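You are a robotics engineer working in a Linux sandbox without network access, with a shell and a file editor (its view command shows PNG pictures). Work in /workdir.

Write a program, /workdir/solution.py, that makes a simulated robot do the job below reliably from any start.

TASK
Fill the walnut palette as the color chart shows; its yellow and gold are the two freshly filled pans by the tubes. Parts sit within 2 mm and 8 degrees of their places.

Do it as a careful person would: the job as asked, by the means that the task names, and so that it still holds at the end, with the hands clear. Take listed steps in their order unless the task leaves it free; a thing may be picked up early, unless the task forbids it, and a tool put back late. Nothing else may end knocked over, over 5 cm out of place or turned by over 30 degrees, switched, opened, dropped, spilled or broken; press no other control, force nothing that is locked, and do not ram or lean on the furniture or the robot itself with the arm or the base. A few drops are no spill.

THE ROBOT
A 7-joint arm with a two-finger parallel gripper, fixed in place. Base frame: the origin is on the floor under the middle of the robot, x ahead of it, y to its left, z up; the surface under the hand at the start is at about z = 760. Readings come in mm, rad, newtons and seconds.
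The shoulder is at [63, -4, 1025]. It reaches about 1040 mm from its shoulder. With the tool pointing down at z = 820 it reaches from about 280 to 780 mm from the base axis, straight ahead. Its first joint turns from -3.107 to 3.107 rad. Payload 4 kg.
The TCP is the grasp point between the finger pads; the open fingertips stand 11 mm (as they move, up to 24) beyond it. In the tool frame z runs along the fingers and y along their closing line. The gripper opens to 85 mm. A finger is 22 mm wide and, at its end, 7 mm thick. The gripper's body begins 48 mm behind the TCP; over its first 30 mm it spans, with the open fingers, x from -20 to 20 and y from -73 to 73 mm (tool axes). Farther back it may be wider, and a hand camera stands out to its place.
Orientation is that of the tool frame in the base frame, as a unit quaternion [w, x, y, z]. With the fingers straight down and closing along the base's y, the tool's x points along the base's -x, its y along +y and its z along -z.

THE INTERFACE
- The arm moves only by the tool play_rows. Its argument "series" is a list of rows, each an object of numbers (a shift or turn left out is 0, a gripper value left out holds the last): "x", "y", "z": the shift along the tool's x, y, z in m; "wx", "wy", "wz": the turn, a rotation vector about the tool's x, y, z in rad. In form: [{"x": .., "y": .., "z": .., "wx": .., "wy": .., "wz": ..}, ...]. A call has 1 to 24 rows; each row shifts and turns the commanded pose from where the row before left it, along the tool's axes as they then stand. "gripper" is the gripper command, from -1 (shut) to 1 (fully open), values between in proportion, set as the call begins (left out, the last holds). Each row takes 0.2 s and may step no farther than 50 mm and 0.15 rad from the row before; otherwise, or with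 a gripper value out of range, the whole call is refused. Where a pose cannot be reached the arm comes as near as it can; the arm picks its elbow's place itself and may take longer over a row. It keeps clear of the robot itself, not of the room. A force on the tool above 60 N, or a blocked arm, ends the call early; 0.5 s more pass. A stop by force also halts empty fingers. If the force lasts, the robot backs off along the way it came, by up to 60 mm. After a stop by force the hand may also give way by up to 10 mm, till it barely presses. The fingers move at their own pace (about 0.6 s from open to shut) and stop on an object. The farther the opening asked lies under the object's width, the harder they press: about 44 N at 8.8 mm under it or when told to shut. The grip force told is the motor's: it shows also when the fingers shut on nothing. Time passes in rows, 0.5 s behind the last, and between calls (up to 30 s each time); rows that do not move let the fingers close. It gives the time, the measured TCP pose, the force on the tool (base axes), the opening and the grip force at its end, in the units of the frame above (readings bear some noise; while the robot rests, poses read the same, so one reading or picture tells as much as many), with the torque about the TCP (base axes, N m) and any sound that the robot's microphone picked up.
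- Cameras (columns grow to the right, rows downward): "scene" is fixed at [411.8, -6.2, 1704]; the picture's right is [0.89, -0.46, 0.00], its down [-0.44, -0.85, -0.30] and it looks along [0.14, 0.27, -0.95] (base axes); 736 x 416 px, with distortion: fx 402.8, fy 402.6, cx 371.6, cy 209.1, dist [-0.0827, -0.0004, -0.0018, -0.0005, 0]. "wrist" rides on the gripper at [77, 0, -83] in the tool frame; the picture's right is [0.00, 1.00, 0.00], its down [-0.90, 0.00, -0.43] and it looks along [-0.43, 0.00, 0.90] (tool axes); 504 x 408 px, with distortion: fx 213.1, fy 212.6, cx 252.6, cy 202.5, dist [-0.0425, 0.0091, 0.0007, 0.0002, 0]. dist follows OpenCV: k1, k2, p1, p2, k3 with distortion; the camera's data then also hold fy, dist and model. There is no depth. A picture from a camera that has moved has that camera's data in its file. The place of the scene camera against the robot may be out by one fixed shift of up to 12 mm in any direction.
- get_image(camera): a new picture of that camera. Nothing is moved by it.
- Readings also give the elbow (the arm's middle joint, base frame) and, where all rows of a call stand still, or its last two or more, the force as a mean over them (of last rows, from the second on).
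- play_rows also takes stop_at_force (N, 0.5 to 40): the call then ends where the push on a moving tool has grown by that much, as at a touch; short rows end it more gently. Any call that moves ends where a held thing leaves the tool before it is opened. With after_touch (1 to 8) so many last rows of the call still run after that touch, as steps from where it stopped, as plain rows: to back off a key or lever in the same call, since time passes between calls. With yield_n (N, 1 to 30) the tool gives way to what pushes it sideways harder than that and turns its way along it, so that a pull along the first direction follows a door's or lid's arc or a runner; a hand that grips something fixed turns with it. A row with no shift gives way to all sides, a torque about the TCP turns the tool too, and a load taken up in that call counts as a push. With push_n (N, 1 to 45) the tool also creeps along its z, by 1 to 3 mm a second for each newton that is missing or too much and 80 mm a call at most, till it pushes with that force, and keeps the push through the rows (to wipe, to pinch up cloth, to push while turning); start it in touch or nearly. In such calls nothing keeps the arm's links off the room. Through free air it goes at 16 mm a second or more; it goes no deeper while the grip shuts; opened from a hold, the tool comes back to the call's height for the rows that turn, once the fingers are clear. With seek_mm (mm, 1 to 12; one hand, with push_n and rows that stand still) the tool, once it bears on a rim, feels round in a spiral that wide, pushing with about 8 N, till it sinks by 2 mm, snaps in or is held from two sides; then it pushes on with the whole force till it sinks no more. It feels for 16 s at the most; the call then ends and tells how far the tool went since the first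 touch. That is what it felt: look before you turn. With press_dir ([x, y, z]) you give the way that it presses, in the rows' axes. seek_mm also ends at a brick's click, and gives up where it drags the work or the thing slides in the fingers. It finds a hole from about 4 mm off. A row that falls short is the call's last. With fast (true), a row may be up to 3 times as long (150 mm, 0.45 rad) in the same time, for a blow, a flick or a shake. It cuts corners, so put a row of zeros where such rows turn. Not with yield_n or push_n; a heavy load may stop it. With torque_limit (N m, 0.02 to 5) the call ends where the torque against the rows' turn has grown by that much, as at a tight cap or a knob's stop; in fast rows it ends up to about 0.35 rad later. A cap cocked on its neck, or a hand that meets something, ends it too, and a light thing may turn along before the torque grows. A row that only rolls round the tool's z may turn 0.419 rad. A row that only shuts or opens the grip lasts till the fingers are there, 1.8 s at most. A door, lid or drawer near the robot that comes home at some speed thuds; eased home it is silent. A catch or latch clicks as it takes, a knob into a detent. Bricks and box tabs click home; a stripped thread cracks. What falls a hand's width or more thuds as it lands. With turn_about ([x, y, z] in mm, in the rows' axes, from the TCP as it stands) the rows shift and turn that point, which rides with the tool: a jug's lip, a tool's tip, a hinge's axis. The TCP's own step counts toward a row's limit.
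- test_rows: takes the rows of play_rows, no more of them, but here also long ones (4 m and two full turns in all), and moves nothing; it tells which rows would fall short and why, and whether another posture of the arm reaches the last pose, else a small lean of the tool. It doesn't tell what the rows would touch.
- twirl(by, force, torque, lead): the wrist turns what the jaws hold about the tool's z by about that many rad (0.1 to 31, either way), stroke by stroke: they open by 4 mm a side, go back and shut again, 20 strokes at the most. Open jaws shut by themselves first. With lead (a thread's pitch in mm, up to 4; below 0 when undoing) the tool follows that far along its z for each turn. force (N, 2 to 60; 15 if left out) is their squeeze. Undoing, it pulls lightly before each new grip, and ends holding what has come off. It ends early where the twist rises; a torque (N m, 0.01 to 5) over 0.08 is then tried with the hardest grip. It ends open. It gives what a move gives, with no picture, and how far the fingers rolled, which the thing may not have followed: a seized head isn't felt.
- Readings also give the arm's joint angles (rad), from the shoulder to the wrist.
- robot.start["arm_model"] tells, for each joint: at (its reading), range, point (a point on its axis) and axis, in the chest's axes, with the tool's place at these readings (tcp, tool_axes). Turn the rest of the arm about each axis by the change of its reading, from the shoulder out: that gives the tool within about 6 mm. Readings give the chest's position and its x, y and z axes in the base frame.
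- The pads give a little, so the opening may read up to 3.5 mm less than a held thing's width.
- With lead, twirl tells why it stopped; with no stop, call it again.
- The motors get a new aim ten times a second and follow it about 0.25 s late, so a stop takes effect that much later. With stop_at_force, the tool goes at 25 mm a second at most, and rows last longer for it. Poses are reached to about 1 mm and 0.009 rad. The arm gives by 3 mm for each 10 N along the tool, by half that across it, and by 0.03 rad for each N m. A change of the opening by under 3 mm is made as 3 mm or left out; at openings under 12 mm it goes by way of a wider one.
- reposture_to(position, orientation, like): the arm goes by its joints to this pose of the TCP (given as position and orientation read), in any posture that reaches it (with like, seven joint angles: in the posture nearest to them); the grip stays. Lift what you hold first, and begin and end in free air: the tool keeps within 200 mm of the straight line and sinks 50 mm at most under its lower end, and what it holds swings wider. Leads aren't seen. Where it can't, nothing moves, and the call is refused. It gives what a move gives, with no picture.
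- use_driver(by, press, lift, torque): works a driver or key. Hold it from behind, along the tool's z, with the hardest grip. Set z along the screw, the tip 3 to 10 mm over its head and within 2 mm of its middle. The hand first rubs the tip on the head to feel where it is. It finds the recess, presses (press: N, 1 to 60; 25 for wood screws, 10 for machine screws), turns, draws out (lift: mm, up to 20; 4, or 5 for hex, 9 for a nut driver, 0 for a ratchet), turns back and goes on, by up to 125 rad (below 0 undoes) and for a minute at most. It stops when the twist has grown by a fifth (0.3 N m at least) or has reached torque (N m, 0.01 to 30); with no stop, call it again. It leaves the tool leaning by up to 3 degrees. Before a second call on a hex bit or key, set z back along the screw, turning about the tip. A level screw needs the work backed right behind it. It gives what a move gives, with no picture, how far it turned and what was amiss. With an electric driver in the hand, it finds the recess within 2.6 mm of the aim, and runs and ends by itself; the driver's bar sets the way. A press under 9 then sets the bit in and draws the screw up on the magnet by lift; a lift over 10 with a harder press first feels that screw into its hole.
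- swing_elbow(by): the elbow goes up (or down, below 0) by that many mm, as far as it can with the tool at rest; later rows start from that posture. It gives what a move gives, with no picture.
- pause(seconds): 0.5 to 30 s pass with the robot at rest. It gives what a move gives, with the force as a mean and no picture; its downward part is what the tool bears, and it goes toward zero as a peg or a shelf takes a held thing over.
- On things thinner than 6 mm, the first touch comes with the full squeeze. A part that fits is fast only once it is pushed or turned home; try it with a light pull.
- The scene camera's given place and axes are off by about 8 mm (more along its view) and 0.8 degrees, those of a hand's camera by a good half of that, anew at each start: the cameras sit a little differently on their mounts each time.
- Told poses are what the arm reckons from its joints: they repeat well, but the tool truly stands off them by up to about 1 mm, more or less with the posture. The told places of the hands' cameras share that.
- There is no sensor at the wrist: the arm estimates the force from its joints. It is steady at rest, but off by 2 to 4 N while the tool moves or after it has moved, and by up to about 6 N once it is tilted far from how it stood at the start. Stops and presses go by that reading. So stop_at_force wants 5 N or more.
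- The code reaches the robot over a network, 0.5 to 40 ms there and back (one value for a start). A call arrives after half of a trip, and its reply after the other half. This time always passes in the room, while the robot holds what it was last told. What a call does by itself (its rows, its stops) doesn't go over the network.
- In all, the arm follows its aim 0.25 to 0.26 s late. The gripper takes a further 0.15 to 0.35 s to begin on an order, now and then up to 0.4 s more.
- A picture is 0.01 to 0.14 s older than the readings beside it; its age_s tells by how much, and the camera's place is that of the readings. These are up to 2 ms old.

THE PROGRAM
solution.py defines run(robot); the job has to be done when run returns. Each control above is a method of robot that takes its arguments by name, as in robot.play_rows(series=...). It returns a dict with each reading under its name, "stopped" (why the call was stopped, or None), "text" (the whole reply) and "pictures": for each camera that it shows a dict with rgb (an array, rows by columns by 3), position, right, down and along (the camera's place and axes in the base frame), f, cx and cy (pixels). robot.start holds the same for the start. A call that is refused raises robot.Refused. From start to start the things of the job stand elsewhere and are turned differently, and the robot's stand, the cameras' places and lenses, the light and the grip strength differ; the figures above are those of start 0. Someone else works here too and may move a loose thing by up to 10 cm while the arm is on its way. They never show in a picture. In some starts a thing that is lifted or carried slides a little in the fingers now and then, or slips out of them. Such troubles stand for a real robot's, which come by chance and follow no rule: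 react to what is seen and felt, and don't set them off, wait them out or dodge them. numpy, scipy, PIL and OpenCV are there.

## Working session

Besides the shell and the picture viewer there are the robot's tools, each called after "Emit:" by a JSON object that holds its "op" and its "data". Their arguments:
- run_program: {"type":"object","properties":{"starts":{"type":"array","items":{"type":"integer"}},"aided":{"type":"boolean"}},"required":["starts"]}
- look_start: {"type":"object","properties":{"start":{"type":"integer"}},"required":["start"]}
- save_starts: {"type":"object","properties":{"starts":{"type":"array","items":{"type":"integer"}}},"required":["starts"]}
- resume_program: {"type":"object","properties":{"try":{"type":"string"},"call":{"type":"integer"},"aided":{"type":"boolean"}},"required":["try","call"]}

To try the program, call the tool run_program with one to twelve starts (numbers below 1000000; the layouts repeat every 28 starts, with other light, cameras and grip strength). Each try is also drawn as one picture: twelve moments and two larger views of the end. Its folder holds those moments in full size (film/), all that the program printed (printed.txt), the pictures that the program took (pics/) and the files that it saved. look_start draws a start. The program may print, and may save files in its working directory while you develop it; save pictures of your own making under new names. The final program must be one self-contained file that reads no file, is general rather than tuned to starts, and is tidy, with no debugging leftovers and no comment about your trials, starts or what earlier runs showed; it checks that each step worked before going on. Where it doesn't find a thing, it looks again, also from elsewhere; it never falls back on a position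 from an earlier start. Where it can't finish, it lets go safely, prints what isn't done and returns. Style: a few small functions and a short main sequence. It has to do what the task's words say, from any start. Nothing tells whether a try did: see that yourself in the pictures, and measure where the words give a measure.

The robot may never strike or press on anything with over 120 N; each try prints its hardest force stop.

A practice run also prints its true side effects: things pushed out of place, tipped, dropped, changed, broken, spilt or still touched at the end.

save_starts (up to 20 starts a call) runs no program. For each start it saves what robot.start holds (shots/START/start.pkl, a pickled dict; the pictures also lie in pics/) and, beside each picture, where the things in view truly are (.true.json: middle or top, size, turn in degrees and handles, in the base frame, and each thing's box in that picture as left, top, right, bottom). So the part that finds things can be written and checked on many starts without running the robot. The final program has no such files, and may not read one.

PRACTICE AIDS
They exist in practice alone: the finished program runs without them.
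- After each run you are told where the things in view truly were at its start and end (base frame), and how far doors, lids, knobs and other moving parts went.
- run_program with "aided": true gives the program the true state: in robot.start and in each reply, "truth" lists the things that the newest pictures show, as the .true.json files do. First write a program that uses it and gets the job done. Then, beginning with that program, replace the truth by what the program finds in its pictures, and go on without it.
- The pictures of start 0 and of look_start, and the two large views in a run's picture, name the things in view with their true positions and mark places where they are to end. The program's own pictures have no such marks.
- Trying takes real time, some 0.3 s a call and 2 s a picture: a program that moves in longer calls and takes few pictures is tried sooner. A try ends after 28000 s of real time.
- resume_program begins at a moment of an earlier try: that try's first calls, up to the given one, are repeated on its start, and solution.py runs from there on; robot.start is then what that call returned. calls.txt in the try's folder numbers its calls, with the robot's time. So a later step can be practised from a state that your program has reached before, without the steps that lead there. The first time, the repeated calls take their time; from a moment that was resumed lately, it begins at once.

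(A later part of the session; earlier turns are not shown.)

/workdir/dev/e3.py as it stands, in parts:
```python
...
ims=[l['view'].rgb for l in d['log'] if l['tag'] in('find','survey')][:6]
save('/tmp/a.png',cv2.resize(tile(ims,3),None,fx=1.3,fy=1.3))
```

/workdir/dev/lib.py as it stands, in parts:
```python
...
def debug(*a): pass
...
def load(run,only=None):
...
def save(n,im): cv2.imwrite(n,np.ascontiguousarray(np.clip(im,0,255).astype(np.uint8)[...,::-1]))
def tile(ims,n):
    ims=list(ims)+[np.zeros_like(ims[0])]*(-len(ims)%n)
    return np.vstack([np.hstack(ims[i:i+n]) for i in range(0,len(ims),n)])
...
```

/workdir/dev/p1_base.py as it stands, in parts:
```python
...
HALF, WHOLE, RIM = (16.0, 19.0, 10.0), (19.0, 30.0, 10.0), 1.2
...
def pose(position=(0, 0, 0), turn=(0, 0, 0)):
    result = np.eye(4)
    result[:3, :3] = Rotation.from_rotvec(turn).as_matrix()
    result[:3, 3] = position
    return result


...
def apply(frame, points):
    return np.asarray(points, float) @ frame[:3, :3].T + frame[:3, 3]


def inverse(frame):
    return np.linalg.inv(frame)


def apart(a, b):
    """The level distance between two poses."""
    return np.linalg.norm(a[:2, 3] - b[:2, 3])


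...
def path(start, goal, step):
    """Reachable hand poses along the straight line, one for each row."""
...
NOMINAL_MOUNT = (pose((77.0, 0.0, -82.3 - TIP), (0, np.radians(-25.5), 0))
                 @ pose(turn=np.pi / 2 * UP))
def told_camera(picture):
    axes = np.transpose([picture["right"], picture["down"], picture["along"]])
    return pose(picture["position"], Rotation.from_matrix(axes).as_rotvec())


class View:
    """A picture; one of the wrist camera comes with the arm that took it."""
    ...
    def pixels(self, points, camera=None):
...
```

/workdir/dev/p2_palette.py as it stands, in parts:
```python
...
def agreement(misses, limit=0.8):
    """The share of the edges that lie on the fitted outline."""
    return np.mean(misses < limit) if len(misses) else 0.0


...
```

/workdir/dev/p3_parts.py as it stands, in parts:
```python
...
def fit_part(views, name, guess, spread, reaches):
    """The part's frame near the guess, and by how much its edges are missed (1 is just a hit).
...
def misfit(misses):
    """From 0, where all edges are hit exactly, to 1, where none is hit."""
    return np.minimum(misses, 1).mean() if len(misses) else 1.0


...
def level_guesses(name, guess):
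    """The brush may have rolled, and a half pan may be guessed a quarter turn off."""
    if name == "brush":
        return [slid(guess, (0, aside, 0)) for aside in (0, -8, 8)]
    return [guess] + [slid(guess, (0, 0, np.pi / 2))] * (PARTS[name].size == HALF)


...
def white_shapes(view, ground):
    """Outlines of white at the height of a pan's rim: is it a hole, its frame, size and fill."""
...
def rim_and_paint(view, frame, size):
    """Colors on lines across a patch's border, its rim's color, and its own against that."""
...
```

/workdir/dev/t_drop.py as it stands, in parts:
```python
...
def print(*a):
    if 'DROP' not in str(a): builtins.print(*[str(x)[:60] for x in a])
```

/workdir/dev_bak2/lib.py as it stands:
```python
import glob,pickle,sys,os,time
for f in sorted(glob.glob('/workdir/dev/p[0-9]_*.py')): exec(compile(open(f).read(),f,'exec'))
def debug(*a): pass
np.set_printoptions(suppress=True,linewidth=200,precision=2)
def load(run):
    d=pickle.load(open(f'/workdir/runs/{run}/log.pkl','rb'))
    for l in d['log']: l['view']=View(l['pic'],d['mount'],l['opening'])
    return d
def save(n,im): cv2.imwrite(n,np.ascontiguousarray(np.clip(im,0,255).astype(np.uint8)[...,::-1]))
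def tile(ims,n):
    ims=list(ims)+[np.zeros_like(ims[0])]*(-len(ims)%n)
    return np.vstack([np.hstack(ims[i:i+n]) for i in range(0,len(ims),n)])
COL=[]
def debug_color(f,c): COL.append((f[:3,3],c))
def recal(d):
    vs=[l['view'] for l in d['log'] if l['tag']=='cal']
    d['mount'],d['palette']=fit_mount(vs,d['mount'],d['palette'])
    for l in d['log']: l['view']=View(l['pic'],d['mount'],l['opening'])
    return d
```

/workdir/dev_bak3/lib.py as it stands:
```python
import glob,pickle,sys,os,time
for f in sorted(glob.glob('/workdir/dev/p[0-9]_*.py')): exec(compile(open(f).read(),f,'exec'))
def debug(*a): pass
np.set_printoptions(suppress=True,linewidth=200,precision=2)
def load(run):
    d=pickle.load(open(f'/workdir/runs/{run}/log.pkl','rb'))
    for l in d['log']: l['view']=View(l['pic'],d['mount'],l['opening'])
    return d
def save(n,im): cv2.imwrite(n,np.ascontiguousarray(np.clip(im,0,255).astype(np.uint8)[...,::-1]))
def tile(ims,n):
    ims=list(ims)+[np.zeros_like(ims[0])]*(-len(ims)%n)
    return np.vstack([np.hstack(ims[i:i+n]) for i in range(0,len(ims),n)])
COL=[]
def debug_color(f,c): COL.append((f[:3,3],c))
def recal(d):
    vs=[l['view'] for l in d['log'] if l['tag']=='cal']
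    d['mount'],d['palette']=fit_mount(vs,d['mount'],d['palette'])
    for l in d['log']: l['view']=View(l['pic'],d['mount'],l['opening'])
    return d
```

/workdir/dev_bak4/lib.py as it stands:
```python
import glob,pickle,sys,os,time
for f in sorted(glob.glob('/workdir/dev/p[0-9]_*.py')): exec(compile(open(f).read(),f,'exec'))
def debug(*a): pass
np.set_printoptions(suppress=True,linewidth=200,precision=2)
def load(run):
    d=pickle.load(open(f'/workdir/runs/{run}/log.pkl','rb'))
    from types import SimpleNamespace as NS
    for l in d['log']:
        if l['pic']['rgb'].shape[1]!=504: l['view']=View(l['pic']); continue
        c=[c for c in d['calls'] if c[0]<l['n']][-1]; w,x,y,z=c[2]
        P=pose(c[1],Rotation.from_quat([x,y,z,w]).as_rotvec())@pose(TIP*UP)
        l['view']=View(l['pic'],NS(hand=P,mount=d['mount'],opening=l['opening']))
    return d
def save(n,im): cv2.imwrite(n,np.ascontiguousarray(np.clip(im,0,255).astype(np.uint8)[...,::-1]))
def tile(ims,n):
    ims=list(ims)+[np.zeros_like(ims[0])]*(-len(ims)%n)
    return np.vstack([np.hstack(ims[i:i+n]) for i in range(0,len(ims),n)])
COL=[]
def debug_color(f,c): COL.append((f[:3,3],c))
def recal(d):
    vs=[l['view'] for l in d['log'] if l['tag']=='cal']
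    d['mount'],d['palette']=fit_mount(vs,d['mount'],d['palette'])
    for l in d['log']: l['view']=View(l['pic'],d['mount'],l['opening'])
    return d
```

```bash
cd /workdir; cat > /tmp/r9.py <<'E'
exec(open('/workdir/dev/lib.py').read())
import json
from types import SimpleNamespace as NS
def view(run,k,op):
    f=sorted(glob.glob(f'{run}/pics/*_wrist.png'))[k]
    p=json.load(open(f.replace('.png','.json'))); p['rgb']=cv2.imread(f)[...,::-1]
    return View(p,NS(hand=told_camera(p)@inverse(NOMINAL_MOUNT),mount=NOMINAL_MOUNT,opening=op))
def empty_pans(view, place):
    frames = []
    for hole, guess, size, _ in white_shapes(view, lambda *_: place[2, 3] - HALF[2]):
        if (hole and abs(size + 2 * RIM - HALF[:2]).max() < 2.5 and apart(guess, place) < 80
                and all(apart(guess, other) > 5 for other in frames)):
            fits = [fit_part([view], "gold", turned, (2, 2, 1e-3, 1e-4, 1e-4, 0.15), (2.5, 1.5, 1.2)) for turned in level_guesses("gold", guess)]
            frame, misses = min(fits, key=lambda fit: misfit(fit[1]))
            paint = np.median(rim_and_paint(view, frame, size)[2], axis=(0, 1))
            if agreement(misses, 1) > 0.8 and np.ptp(paint) < 0.3 * paint.max():
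                frames.append(frame); INFO.append((round(agreement(misses,1),2),round(np.ptp(paint)/paint.max(),2)))
    return frames
import re
ims=[]
for run in sorted(glob.glob('/workdir/runs/06[0456]_*')):
    if not os.path.exists(run+'/pair.png'): continue
    g=np.array(re.search(r'measure gold \[(.*?)\]',open(run+'/debug.txt').read())[1].split(),float); g[2]=770
    va,vb=view(run,-4,58),(view(run,-2,16) if '/066' in run else view(run,-1,58))
    place=pose(g); out=[]; t=time.time(); row=[]
    for v in (va,vb):
        INFO=[]; fs=empty_pans(v,place); out.append((len(fs),min([i[0] for i in INFO],default=0),max([i[1] for i in INFO],default=0)))
        im=v.rgb.copy()
        for f in fs: cv2.polylines(im,[np.int32(v.pixels(apply(f,[(-8,-9.5,0),(8,-9.5,0),(8,9.5,0),(-8,9.5,0)])).round())],True,(255,0,0),1)
        c=np.int32(v.pixels(g)); row.append(np.pad(im,((100,100),(100,100),(0,0)))[c[1]+100-60:c[1]+100+40,c[0]+100-80:c[0]+100+100])
    print(run[-13:],np.array(out).tolist(),round(time.time()-t,1)); ims.append(np.vstack(row))
save('/tmp/a.png',tile(ims,8))
E
python3 /tmp/r9.py
```

```text
060_start7002 [[4.0, 1.0, 0.03999999910593033], [4.0, 1.0, 0.019999999552965164]] 2.6
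060_start7006 [[4.0, 1.0, 0.09000000357627869], [4.0, 1.0, 0.10999999940395355]] 5.6
060_start7012 [[2.0, 1.0, 0.029999999329447746], [2.0, 0.96, 0.029999999329447746]] 9.5
060_start7014 [[4.0, 0.88, 0.07000000029802322], [3.0, 1.0, 0.07999999821186066]] 4.3
060_start7015 [[4.0, 1.0, 0.09000000357627869], [4.0, 1.0, 0.07999999821186066]] 5.2
060_start7018 [[3.0, 0.92, 0.05000000074505806], [2.0, 1.0, 0.03999999910593033]] 5.6
060_start7023 [[4.0, 1.0, 0.07000000029802322], [2.0, 1.0, 0.07999999821186066]] 7.5
060_start7027 [[0, 0, 0], [0, 0, 0]] 9.1
064_start7002 [[4.0, 1.0, 0.029999999329447746], [4.0, 1.0, 0.029999999329447746]] 3.1
064_start7006 [[4.0, 1.0, 0.10000000149011612], [4.0, 0.92, 0.09000000357627869]] 6.2
064_start7012 [[2.0, 1.0, 0.029999999329447746], [3.0, 1.0, 0.029999999329447746]] 9.7
064_start7014 [[3.0, 1.0, 0.03999999910593033], [3.0, 1.0, 0.05999999865889549]] 6.3
064_start7015 [[4.0, 0.92, 0.05999999865889549], [3.0, 0.83, 0.09000000357627869]] 5.3
064_start7018 [[3.0, 0.83, 0.029999999329447746], [2.0, 1.0, 0.029999999329447746]] 5.8
064_start7023 [[4.0, 1.0, 0.09000000357627869], [1.0, 1.0, 0.07000000029802322]] 8.1
064_start7027 [[0, 0, 0], [0, 0, 0]] 8.2
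065_start7002 [[4.0, 1.0, 0.03999999910593033], [4.0, 0.92, 0.029999999329447746]] 2.9
065_start7006 [[4.0, 1.0, 0.10000000149011612], [4.0, 1.0, 0.07000000029802322]] 6.0
065_start7012 [[4.0, 0.83, 0.029999999329447746], [3.0, 0.83, 0.05000000074505806]] 9.0
065_start7014 [[3.0, 0.96, 0.05999999865889549], [4.0, 1.0, 0.05999999865889549]] 4.3
065_start7018 [[3.0, 0.92, 0.029999999329447746], [3.0, 0.88, 0.029999999329447746]] 5.5
065_start7023 [[4.0, 0.96, 0.07999999821186066], [2.0, 0.96, 0.05999999865889549]] 7.7
065_start7027 [[0.0, 0.0, 0.0], [1.0, 0.92, 0.029999999329447746]] 9.3
066_start7002 [[4.0, 1.0, 0.019999999552965164], [4.0, 1.0, 0.019999999552965164]] 2.8
066_start7006 [[4.0, 1.0, 0.10000000149011612], [4.0, 1.0, 0.07999999821186066]] 5.1
066_start7012 [[2.0, 1.0, 0.03999999910593033], [4.0, 0.88, 0.03999999910593033]] 6.4
066_start7014 [[3.0, 1.0, 0.05999999865889549], [4.0, 0.92, 0.05999999865889549]] 4.7
066_start7015 [[4.0, 1.0, 0.07000000029802322], [4.0, 0.88, 0.09000000357627869]] 3.9
066_start7018 [[2.0, 0.83, 0.019999999552965164], [2.0, 1.0, 0.019999999552965164]] 6.2
066_start7023 [[5.0, 0.88, 0.09000000357627869], [0.0, 0.0, 0.0]] 3.4Traceback (most recent call last):
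  File "/tmp/r9.py", line 31, in <module>
    print(run[-13:],np.array(out).tolist(),round(time.time()-t,1)); ims.append(np.vstack(row))
                                                                               ~~~~~~~~~^^^^^
    return _nx.concatenate(arrs, 0, dtype=dtype, casting=casting)
           ~~~~~~~~~~~~~~~^^^^^^^^^^^^^^^^^^^^^^^^^^^^^^^^^^^^^^^
ValueError: all the input array dimensions except for the concatenation axis must match exactly, but along dimension 1, the array at index 0 has size 180 and the array at index 1 has size 0
```

View /tmp/a.png

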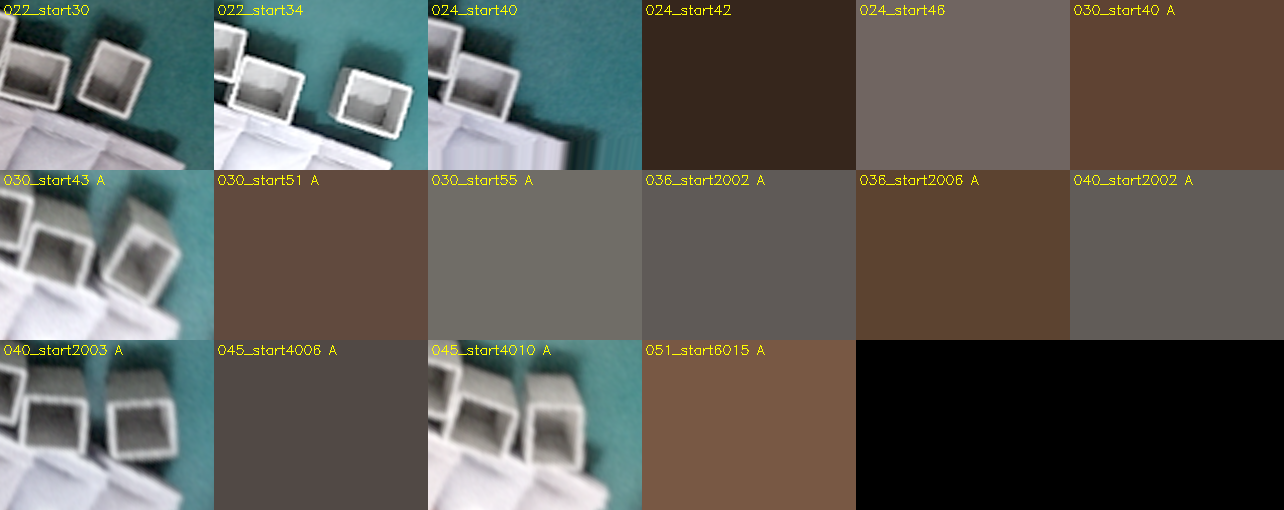

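```bash
cd /workdir; ls; ls dev; wc -l dev/p*.py; cat dev/p1_base.py
```

```text
dev
dev_bak1
dev_bak2
dev_bak3
dev_bak4
dev_bak5
dev_bak6
final_v1.py
final_v2.py
pics
runs
shots
solution.py
start0
ba0.pkl
ba0.py
build.sh
build_drop.sh
cam.py
dbg.py
e1.py
e2.py
e3.py
final.py
lib.py
mv.py
p1_base.py
p2_palette.py
p3_parts.py
p4_job.py
p5_main.py
t_brush.py
t_drop.py
t_gold.py
t_job.py
t_jolt.py
t_peek.py
t_peek2.py
t_rep.py
t_res.py
t_survey.py
t_top.py
t_wet.py
t_wet2.py
t_wet3.py
  326 dev/p1_base.py
  255 dev/p2_palette.py
  260 dev/p3_parts.py
  576 dev/p4_job.py
   54 dev/p5_main.py
 1471 total
"""Fill the walnut watercolor palette as its color chart shows.

Lengths are in mm, poses are 4 x 4 matrices. A hand pose has the tool's axes
and its origin between the tips of the nearly shut fingers.
"""
from collections import namedtuple

import cv2
import numpy as np
from scipy.ndimage import gaussian_filter1d
from scipy.optimize import least_squares
from scipy.spatial.transform import Rotation

UP = np.array([0.0, 0.0, 1.0])

# The robot.
TIP = 23.7                        # fingertips beyond the TCP
WRIST = 333.0                     # wrist centre behind the fingertips
SHOULDER = np.array([60.0, 0.0, 1025.0])
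WRIST_RANGE = (262.0, 726.0)      # usable distances from shoulder to wrist centre
FULL_OPENING = 85.0
FINGER_WIDTH, FINGER_THICKNESS = 22.0, 7.0

# The desk and the palette. The palette's frame lies in the middle of its top,
# x to the chart's right and y to the chart's top.
NOMINAL_DESK = 760.0
MAT_THICKNESS = 6.0
PALETTE_SIZE = (245.2, 111.0, 16.0)
RECESS_DEPTH, BEVEL, POCKET_PLAY, PITCH = 5.0, 1.0, 1.2, 22.0
WELL_CENTRE, WELL_RADIUS = (93.5, 18.0), 19.7
GROOVE_CENTRE, GROOVE_SIZE = (-16.0, -40.8), (172.4, 10.6)

# The parts. A part's frame lies in the middle of its top, with the axes that
# the palette has once the part is in its place.
HALF, WHOLE, RIM = (16.0, 19.0, 10.0), (19.0, 30.0, 10.0), 1.2
DISH, DISH_TAPER = (42.0, 42.0, 17.0), 3.0
BRUSH = (168.0, 9.0, 9.0)
HANDLE_END, FERRULE_END = 39.0, 60.5

# The chart, row by row from the left.
Pocket = namedtuple("Pocket", "centre size")
POCKETS = {
    name: Pocket((x + PITCH * k, y), size)
    for names, x, y, size in (
        ("yellow gold scarlet rose violet cobalt olive slate", -101.0, 38.0, HALF),
        ("lemon orange crimson prussian turquoise emerald chestnut black", -101.0, -2.2, WHOLE),
        ("buff mint", 83.8, -29.8, HALF))
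    for k, name in enumerate(names.split())}

WET = ("yellow", "gold")

# The paints' colors, as a share of the white of the pan's rim.
PAINTS = {
    "yellow": (1.01, 0.56, 0.06), "gold": (0.21, 0.10, 0.09), "scarlet": (0.88, 0.20, 0.19),
    "rose": (0.97, 0.54, 0.75), "violet": (0.45, 0.23, 0.62), "cobalt": (0.24, 0.49, 0.87),
    "olive": (0.56, 0.69, 0.22), "slate": (0.59, 0.63, 0.68), "lemon": (1.06, 0.99, 0.21),
    "orange": (1.02, 0.55, 0.23), "crimson": (0.79, 0.17, 0.22), "prussian": (0.20, 0.30, 0.70),
    "turquoise": (0.22, 0.71, 0.72), "emerald": (0.25, 0.56, 0.30), "chestnut": (0.63, 0.35, 0.23),
    "black": (0.18, 0.18, 0.19), "buff": (0.98, 0.90, 0.70), "mint": (0.44, 0.89, 0.81),
    "empty": (0.24, 0.23, 0.23)}


class Trouble(Exception):
    """A step did not work out."""


class Lost(Trouble):
    """A thing is not found."""


# ---------------------------------------------------------------- geometry

def pose(position=(0, 0, 0), turn=(0, 0, 0)):
    result = np.eye(4)
    result[:3, :3] = Rotation.from_rotvec(turn).as_matrix()
    result[:3, 3] = position
    return result


def shifted(frame, by):
    return pose(by) @ frame


def apply(frame, points):
    return np.asarray(points, float) @ frame[:3, :3].T + frame[:3, 3]


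def inverse(frame):
    return np.linalg.inv(frame)


def apart(a, b):
    """The level distance between two poses."""
    return np.linalg.norm(a[:2, 3] - b[:2, 3])


def turn_of(frame):
    return Rotation.from_matrix(frame[:3, :3]).as_rotvec()


def heading(frame):
    return np.arctan2(frame[1, 0], frame[0, 0])


def tilt(frame):
    return np.arccos(min(abs(frame[2, 2]), 1))


def wrap(angle, period=2 * np.pi):
    return (angle + period / 2) % period - period / 2


def unit(vectors):
    return vectors / np.maximum(np.linalg.norm(vectors, axis=-1, keepdims=True), 1e-9)


def turn_between(a, b):
    return unit(np.cross(a, b)) * np.arccos(np.clip(a @ b, -1, 1))


def azimuth(position):
    return np.arctan2(position[1] - SHOULDER[1], position[0] - SHOULDER[0])


def hand_pose(position, yaw, lean=(0, 0, 0)):
    """Fingers down but for the lean, with the camera's side toward yaw."""
    return pose(position, lean) @ pose(turn=yaw * UP) @ pose(turn=(np.pi, 0, 0))


def yaw_and_lean(hand):
    """The yaw is counted so that the last joint stays inside its range."""
    lean = turn_between(-UP, hand[:3, 2])
    outward = azimuth(hand[:3, 3])
    return outward + wrap(heading(pose(turn=-lean) @ hand) - outward), lean


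def twist(hand):
    """How far the last joint stands from the middle of its range."""
    return abs(yaw_and_lean(hand)[0] - azimuth(hand[:3, 3]))


def within_reach(hand):
    """The hand pose, leant about the fingertips just enough to be reached."""
    for _ in range(20):
        wrist = apply(hand, (0, 0, -WRIST)) - SHOULDER
        span = np.linalg.norm(wrist)
        excess = span - np.clip(span, *WRIST_RANGE)
        if abs(excess) < 0.1:
            break
        tips = hand[:3, 3]
        hand = pose(tips, unit(np.cross(wrist, UP)) * excess / WRIST) @ shifted(hand, -tips)
    return hand


def path(start, goal, step):
    """Reachable hand poses along the straight line, one for each row."""
    (yaw0, lean0), (yaw1, lean1) = yaw_and_lean(start), yaw_and_lean(goal)
    shift = goal[:3, 3] - start[:3, 3]
    turn = abs(yaw1 - yaw0) + np.linalg.norm(lean1 - lean0)
    count = int(max(np.linalg.norm(shift) / step, turn / 0.12)) + 1
    return [within_reach(hand_pose(start[:3, 3] + k * shift, yaw0 + k * (yaw1 - yaw0),
                                   lean0 + k * (lean1 - lean0)))
            for k in np.arange(1, count + 1) / count]


# ---------------------------------------------------------------- camera

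NOMINAL_MOUNT = (pose((77.0, 0.0, -82.3 - TIP), (0, np.radians(-25.5), 0))
                 @ pose(turn=np.pi / 2 * UP))


def told_camera(picture):
    axes = np.transpose([picture["right"], picture["down"], picture["along"]])
    return pose(picture["position"], Rotation.from_matrix(axes).as_rotvec())


class View:
    """A picture; one of the wrist camera comes with the arm that took it."""

    def __init__(self, picture, arm=None):
        self.rgb = picture["rgb"].astype(np.float32)
        self.focal = np.array([picture["f"], picture["fy"]])
        self.centre = np.array([picture["cx"], picture["cy"]])
        self.dist = np.array(picture["dist"], float)
        if arm:
            self.hand, self.camera, self.opening = arm.hand, arm.hand @ arm.mount, arm.opening
        else:
            self.hand, self.camera, self.opening = None, told_camera(picture), None

    def pixels(self, points, camera=None):
        local = apply(inverse(self.camera if camera is None else camera), points)
        flat = np.clip(local[..., :2] / np.maximum(local[..., 2:], 1.0), -2, 2)
        x, y = flat[..., 0], flat[..., 1]
        k1, k2, p1, p2, k3 = self.dist
        r2 = x * x + y * y
        gain = 1 + r2 * (k1 + r2 * (k2 + r2 * k3))
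        bent = np.stack([x * gain + 2 * p1 * x * y + p2 * (r2 + 2 * x * x),
                         y * gain + 2 * p2 * x * y + p1 * (r2 + 2 * y * y)], -1)
        return bent * self.focal + self.centre

    def on_plane(self, pixels, z):
        flat = ((np.asarray(pixels, float) - self.centre) / self.focal).reshape(-1, 1, 2)
        flat = cv2.undistortPoints(flat, np.eye(3), self.dist).reshape(-1, 2)
        rays = np.c_[flat, np.ones(len(flat))] @ self.camera[:3, :3].T
        eye = self.camera[:3, 3]
        return eye + rays * (z - eye[2]) / np.minimum(rays[:, 2:], -1e-3)

    def shows(self, pixels):
        """Which pixels lie in the picture and clear of the gripper."""
        height, width = self.rgb.shape[:2]
        inside = np.all((pixels > 1) & (pixels < (width - 2, height - 2)), axis=-1)
        if self.opening is None:
            return inside
        x, y = np.moveaxis((pixels - self.centre) / self.focal, -1, 0)
        between = (abs(x) < self.opening / 250 - 0.04) & (y < 0.55)
        return inside & ((y < 0.04 + self.opening / 1100) | between)

    def sample(self, pixels, image=None):
        grid = pixels.reshape(len(pixels), -1, 2).astype(np.float32)
        image = self.rgb if image is None else image
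        values = cv2.remap(image, grid, None, cv2.INTER_CUBIC, borderMode=cv2.BORDER_REPLICATE)
        return values.reshape(pixels.shape[:-1] + image.shape[2:])

    def top_view(self, frame, xs, ys):
        """The colors on a grid in the frame's plane, and which of them are seen."""
        x, y = np.meshgrid(xs, ys)
        pixels = self.pixels(apply(frame, np.stack([x, y, 0 * x], -1)))
        return self.sample(pixels), self.shows(pixels)


# ---------------------------------------------------------------- arm

class Arm:
    """Moves the hand and takes its pictures."""

    def __init__(self, robot):
        self.robot = robot
        self.reading = robot.start
        self.aim = self.hand
        self.mount = inverse(self.hand) @ told_camera(robot.start["pictures"]["wrist"])

    @property
    def hand(self):
        w, x, y, z = self.reading["orientation"]
        turn = Rotation.from_quat([x, y, z, w]).as_rotvec()
        return pose(self.reading["position"], turn) @ pose(TIP * UP)

    @property
    def opening(self):
        return self.reading["gripper_width"]

    def look(self):
        return View(self.robot.get_image(camera="wrist")["pictures"]["wrist"], self)

    def look_from_above(self):
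        return View(self.robot.get_image(camera="scene")["pictures"]["scene"])

    def rows_to(self, goal, step):
        rows = []
        for hand in path(self.aim, goal, step):
            change = pose(TIP * UP) @ inverse(self.aim) @ hand @ pose(-TIP * UP)
            parts = int(max(np.linalg.norm(change[:3, 3]) / 49,
                            np.linalg.norm(turn_of(change)) / 0.149)) + 1
            row = np.r_[change[:3, 3] / 1000, turn_of(change)] / parts
            rows += [dict(zip(("x", "y", "z", "wx", "wy", "wz"), map(float, row)))] * parts
            self.aim = (self.aim @ np.linalg.matrix_power(
                pose(-TIP * UP) @ pose(row[:3] * 1000, row[3:]) @ pose(TIP * UP), parts))
        return rows

    def play(self, rows, **options):
        """Plays the rows and tells whether they ran out. The next rows mend what is missed."""
        for first in range(0, len(rows), 24):
            self.reading = self.robot.play_rows(series=rows[first:first + 24], **options)
            if self.reading["stopped"]:
                break
        stopped, miss = self.reading["stopped"], inverse(self.aim) @ self.hand
        self.aim[:3, 3] = self.hand[:3, 3]
        if (stopped and "stop_at_force" not in options) or np.linalg.norm(turn_of(miss)) > 0.02:
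            self.aim = self.hand
        return not stopped and np.linalg.norm(miss[:3, 3]) < 6

    def move(self, *goals, opening=None, step=40, exact=True):
        rows = [row for goal in goals for row in self.rows_to(goal, step)]
        options = {} if opening is None else {"gripper": 2 * opening / FULL_OPENING - 1}
        if not self.play(rows + [{"x": 0.0}], **options) and (exact or self.reading["stopped"]):
            raise Trouble(f"a move fell short ({self.reading['stopped'] or 'out of reach'})")

    def look_from(self, hand, opening=None):
        self.move(hand, opening=opening, exact=False)
        return self.look()

    def feel(self, goal, forces=(5, 9), step=1.5):
        """Moves slowly till it touches, heeding a light touch only if a firmer one confirms it.

        Tells how far above the goal the hand has stopped.
        """
        for force in forces:
            self.play(self.rows_to(goal, step), stop_at_force=force)
            short = self.hand[2, 3] - goal[2, 3]
            if short < 0.8:
                break
        return short

    def set_opening(self, opening):
        self.play([{"x": 0.0}] * 2, gripper=2 * opening / FULL_OPENING - 1)

    def take_posture(self):
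        """Brings the elbow up and the last joint to the middle of its range."""
        outward = azimuth(self.aim[:3, 3])
        tips = SHOULDER + 400 * np.array([np.cos(outward), np.sin(outward), 0])
        goal = hand_pose(tips, outward)
        x, y, z, w = Rotation.from_rotvec(turn_of(goal)).as_quat()
        try:
            self.reading = self.robot.reposture_to(
                position=list(tips + TIP * UP), orientation=[w, x, y, z],
                like=[outward, 0.3, 0.0, 1.5, 0.0, 1.35, 0.0])
        except self.robot.Refused:
            self.reading = self.robot.swing_elbow(by=300)
        self.aim = self.hand


def camera_over(position, yaw):
    """The upright hand pose that puts the camera at this position."""
    return hand_pose(position, yaw) @ pose(-NOMINAL_MOUNT[:3, 3])
```

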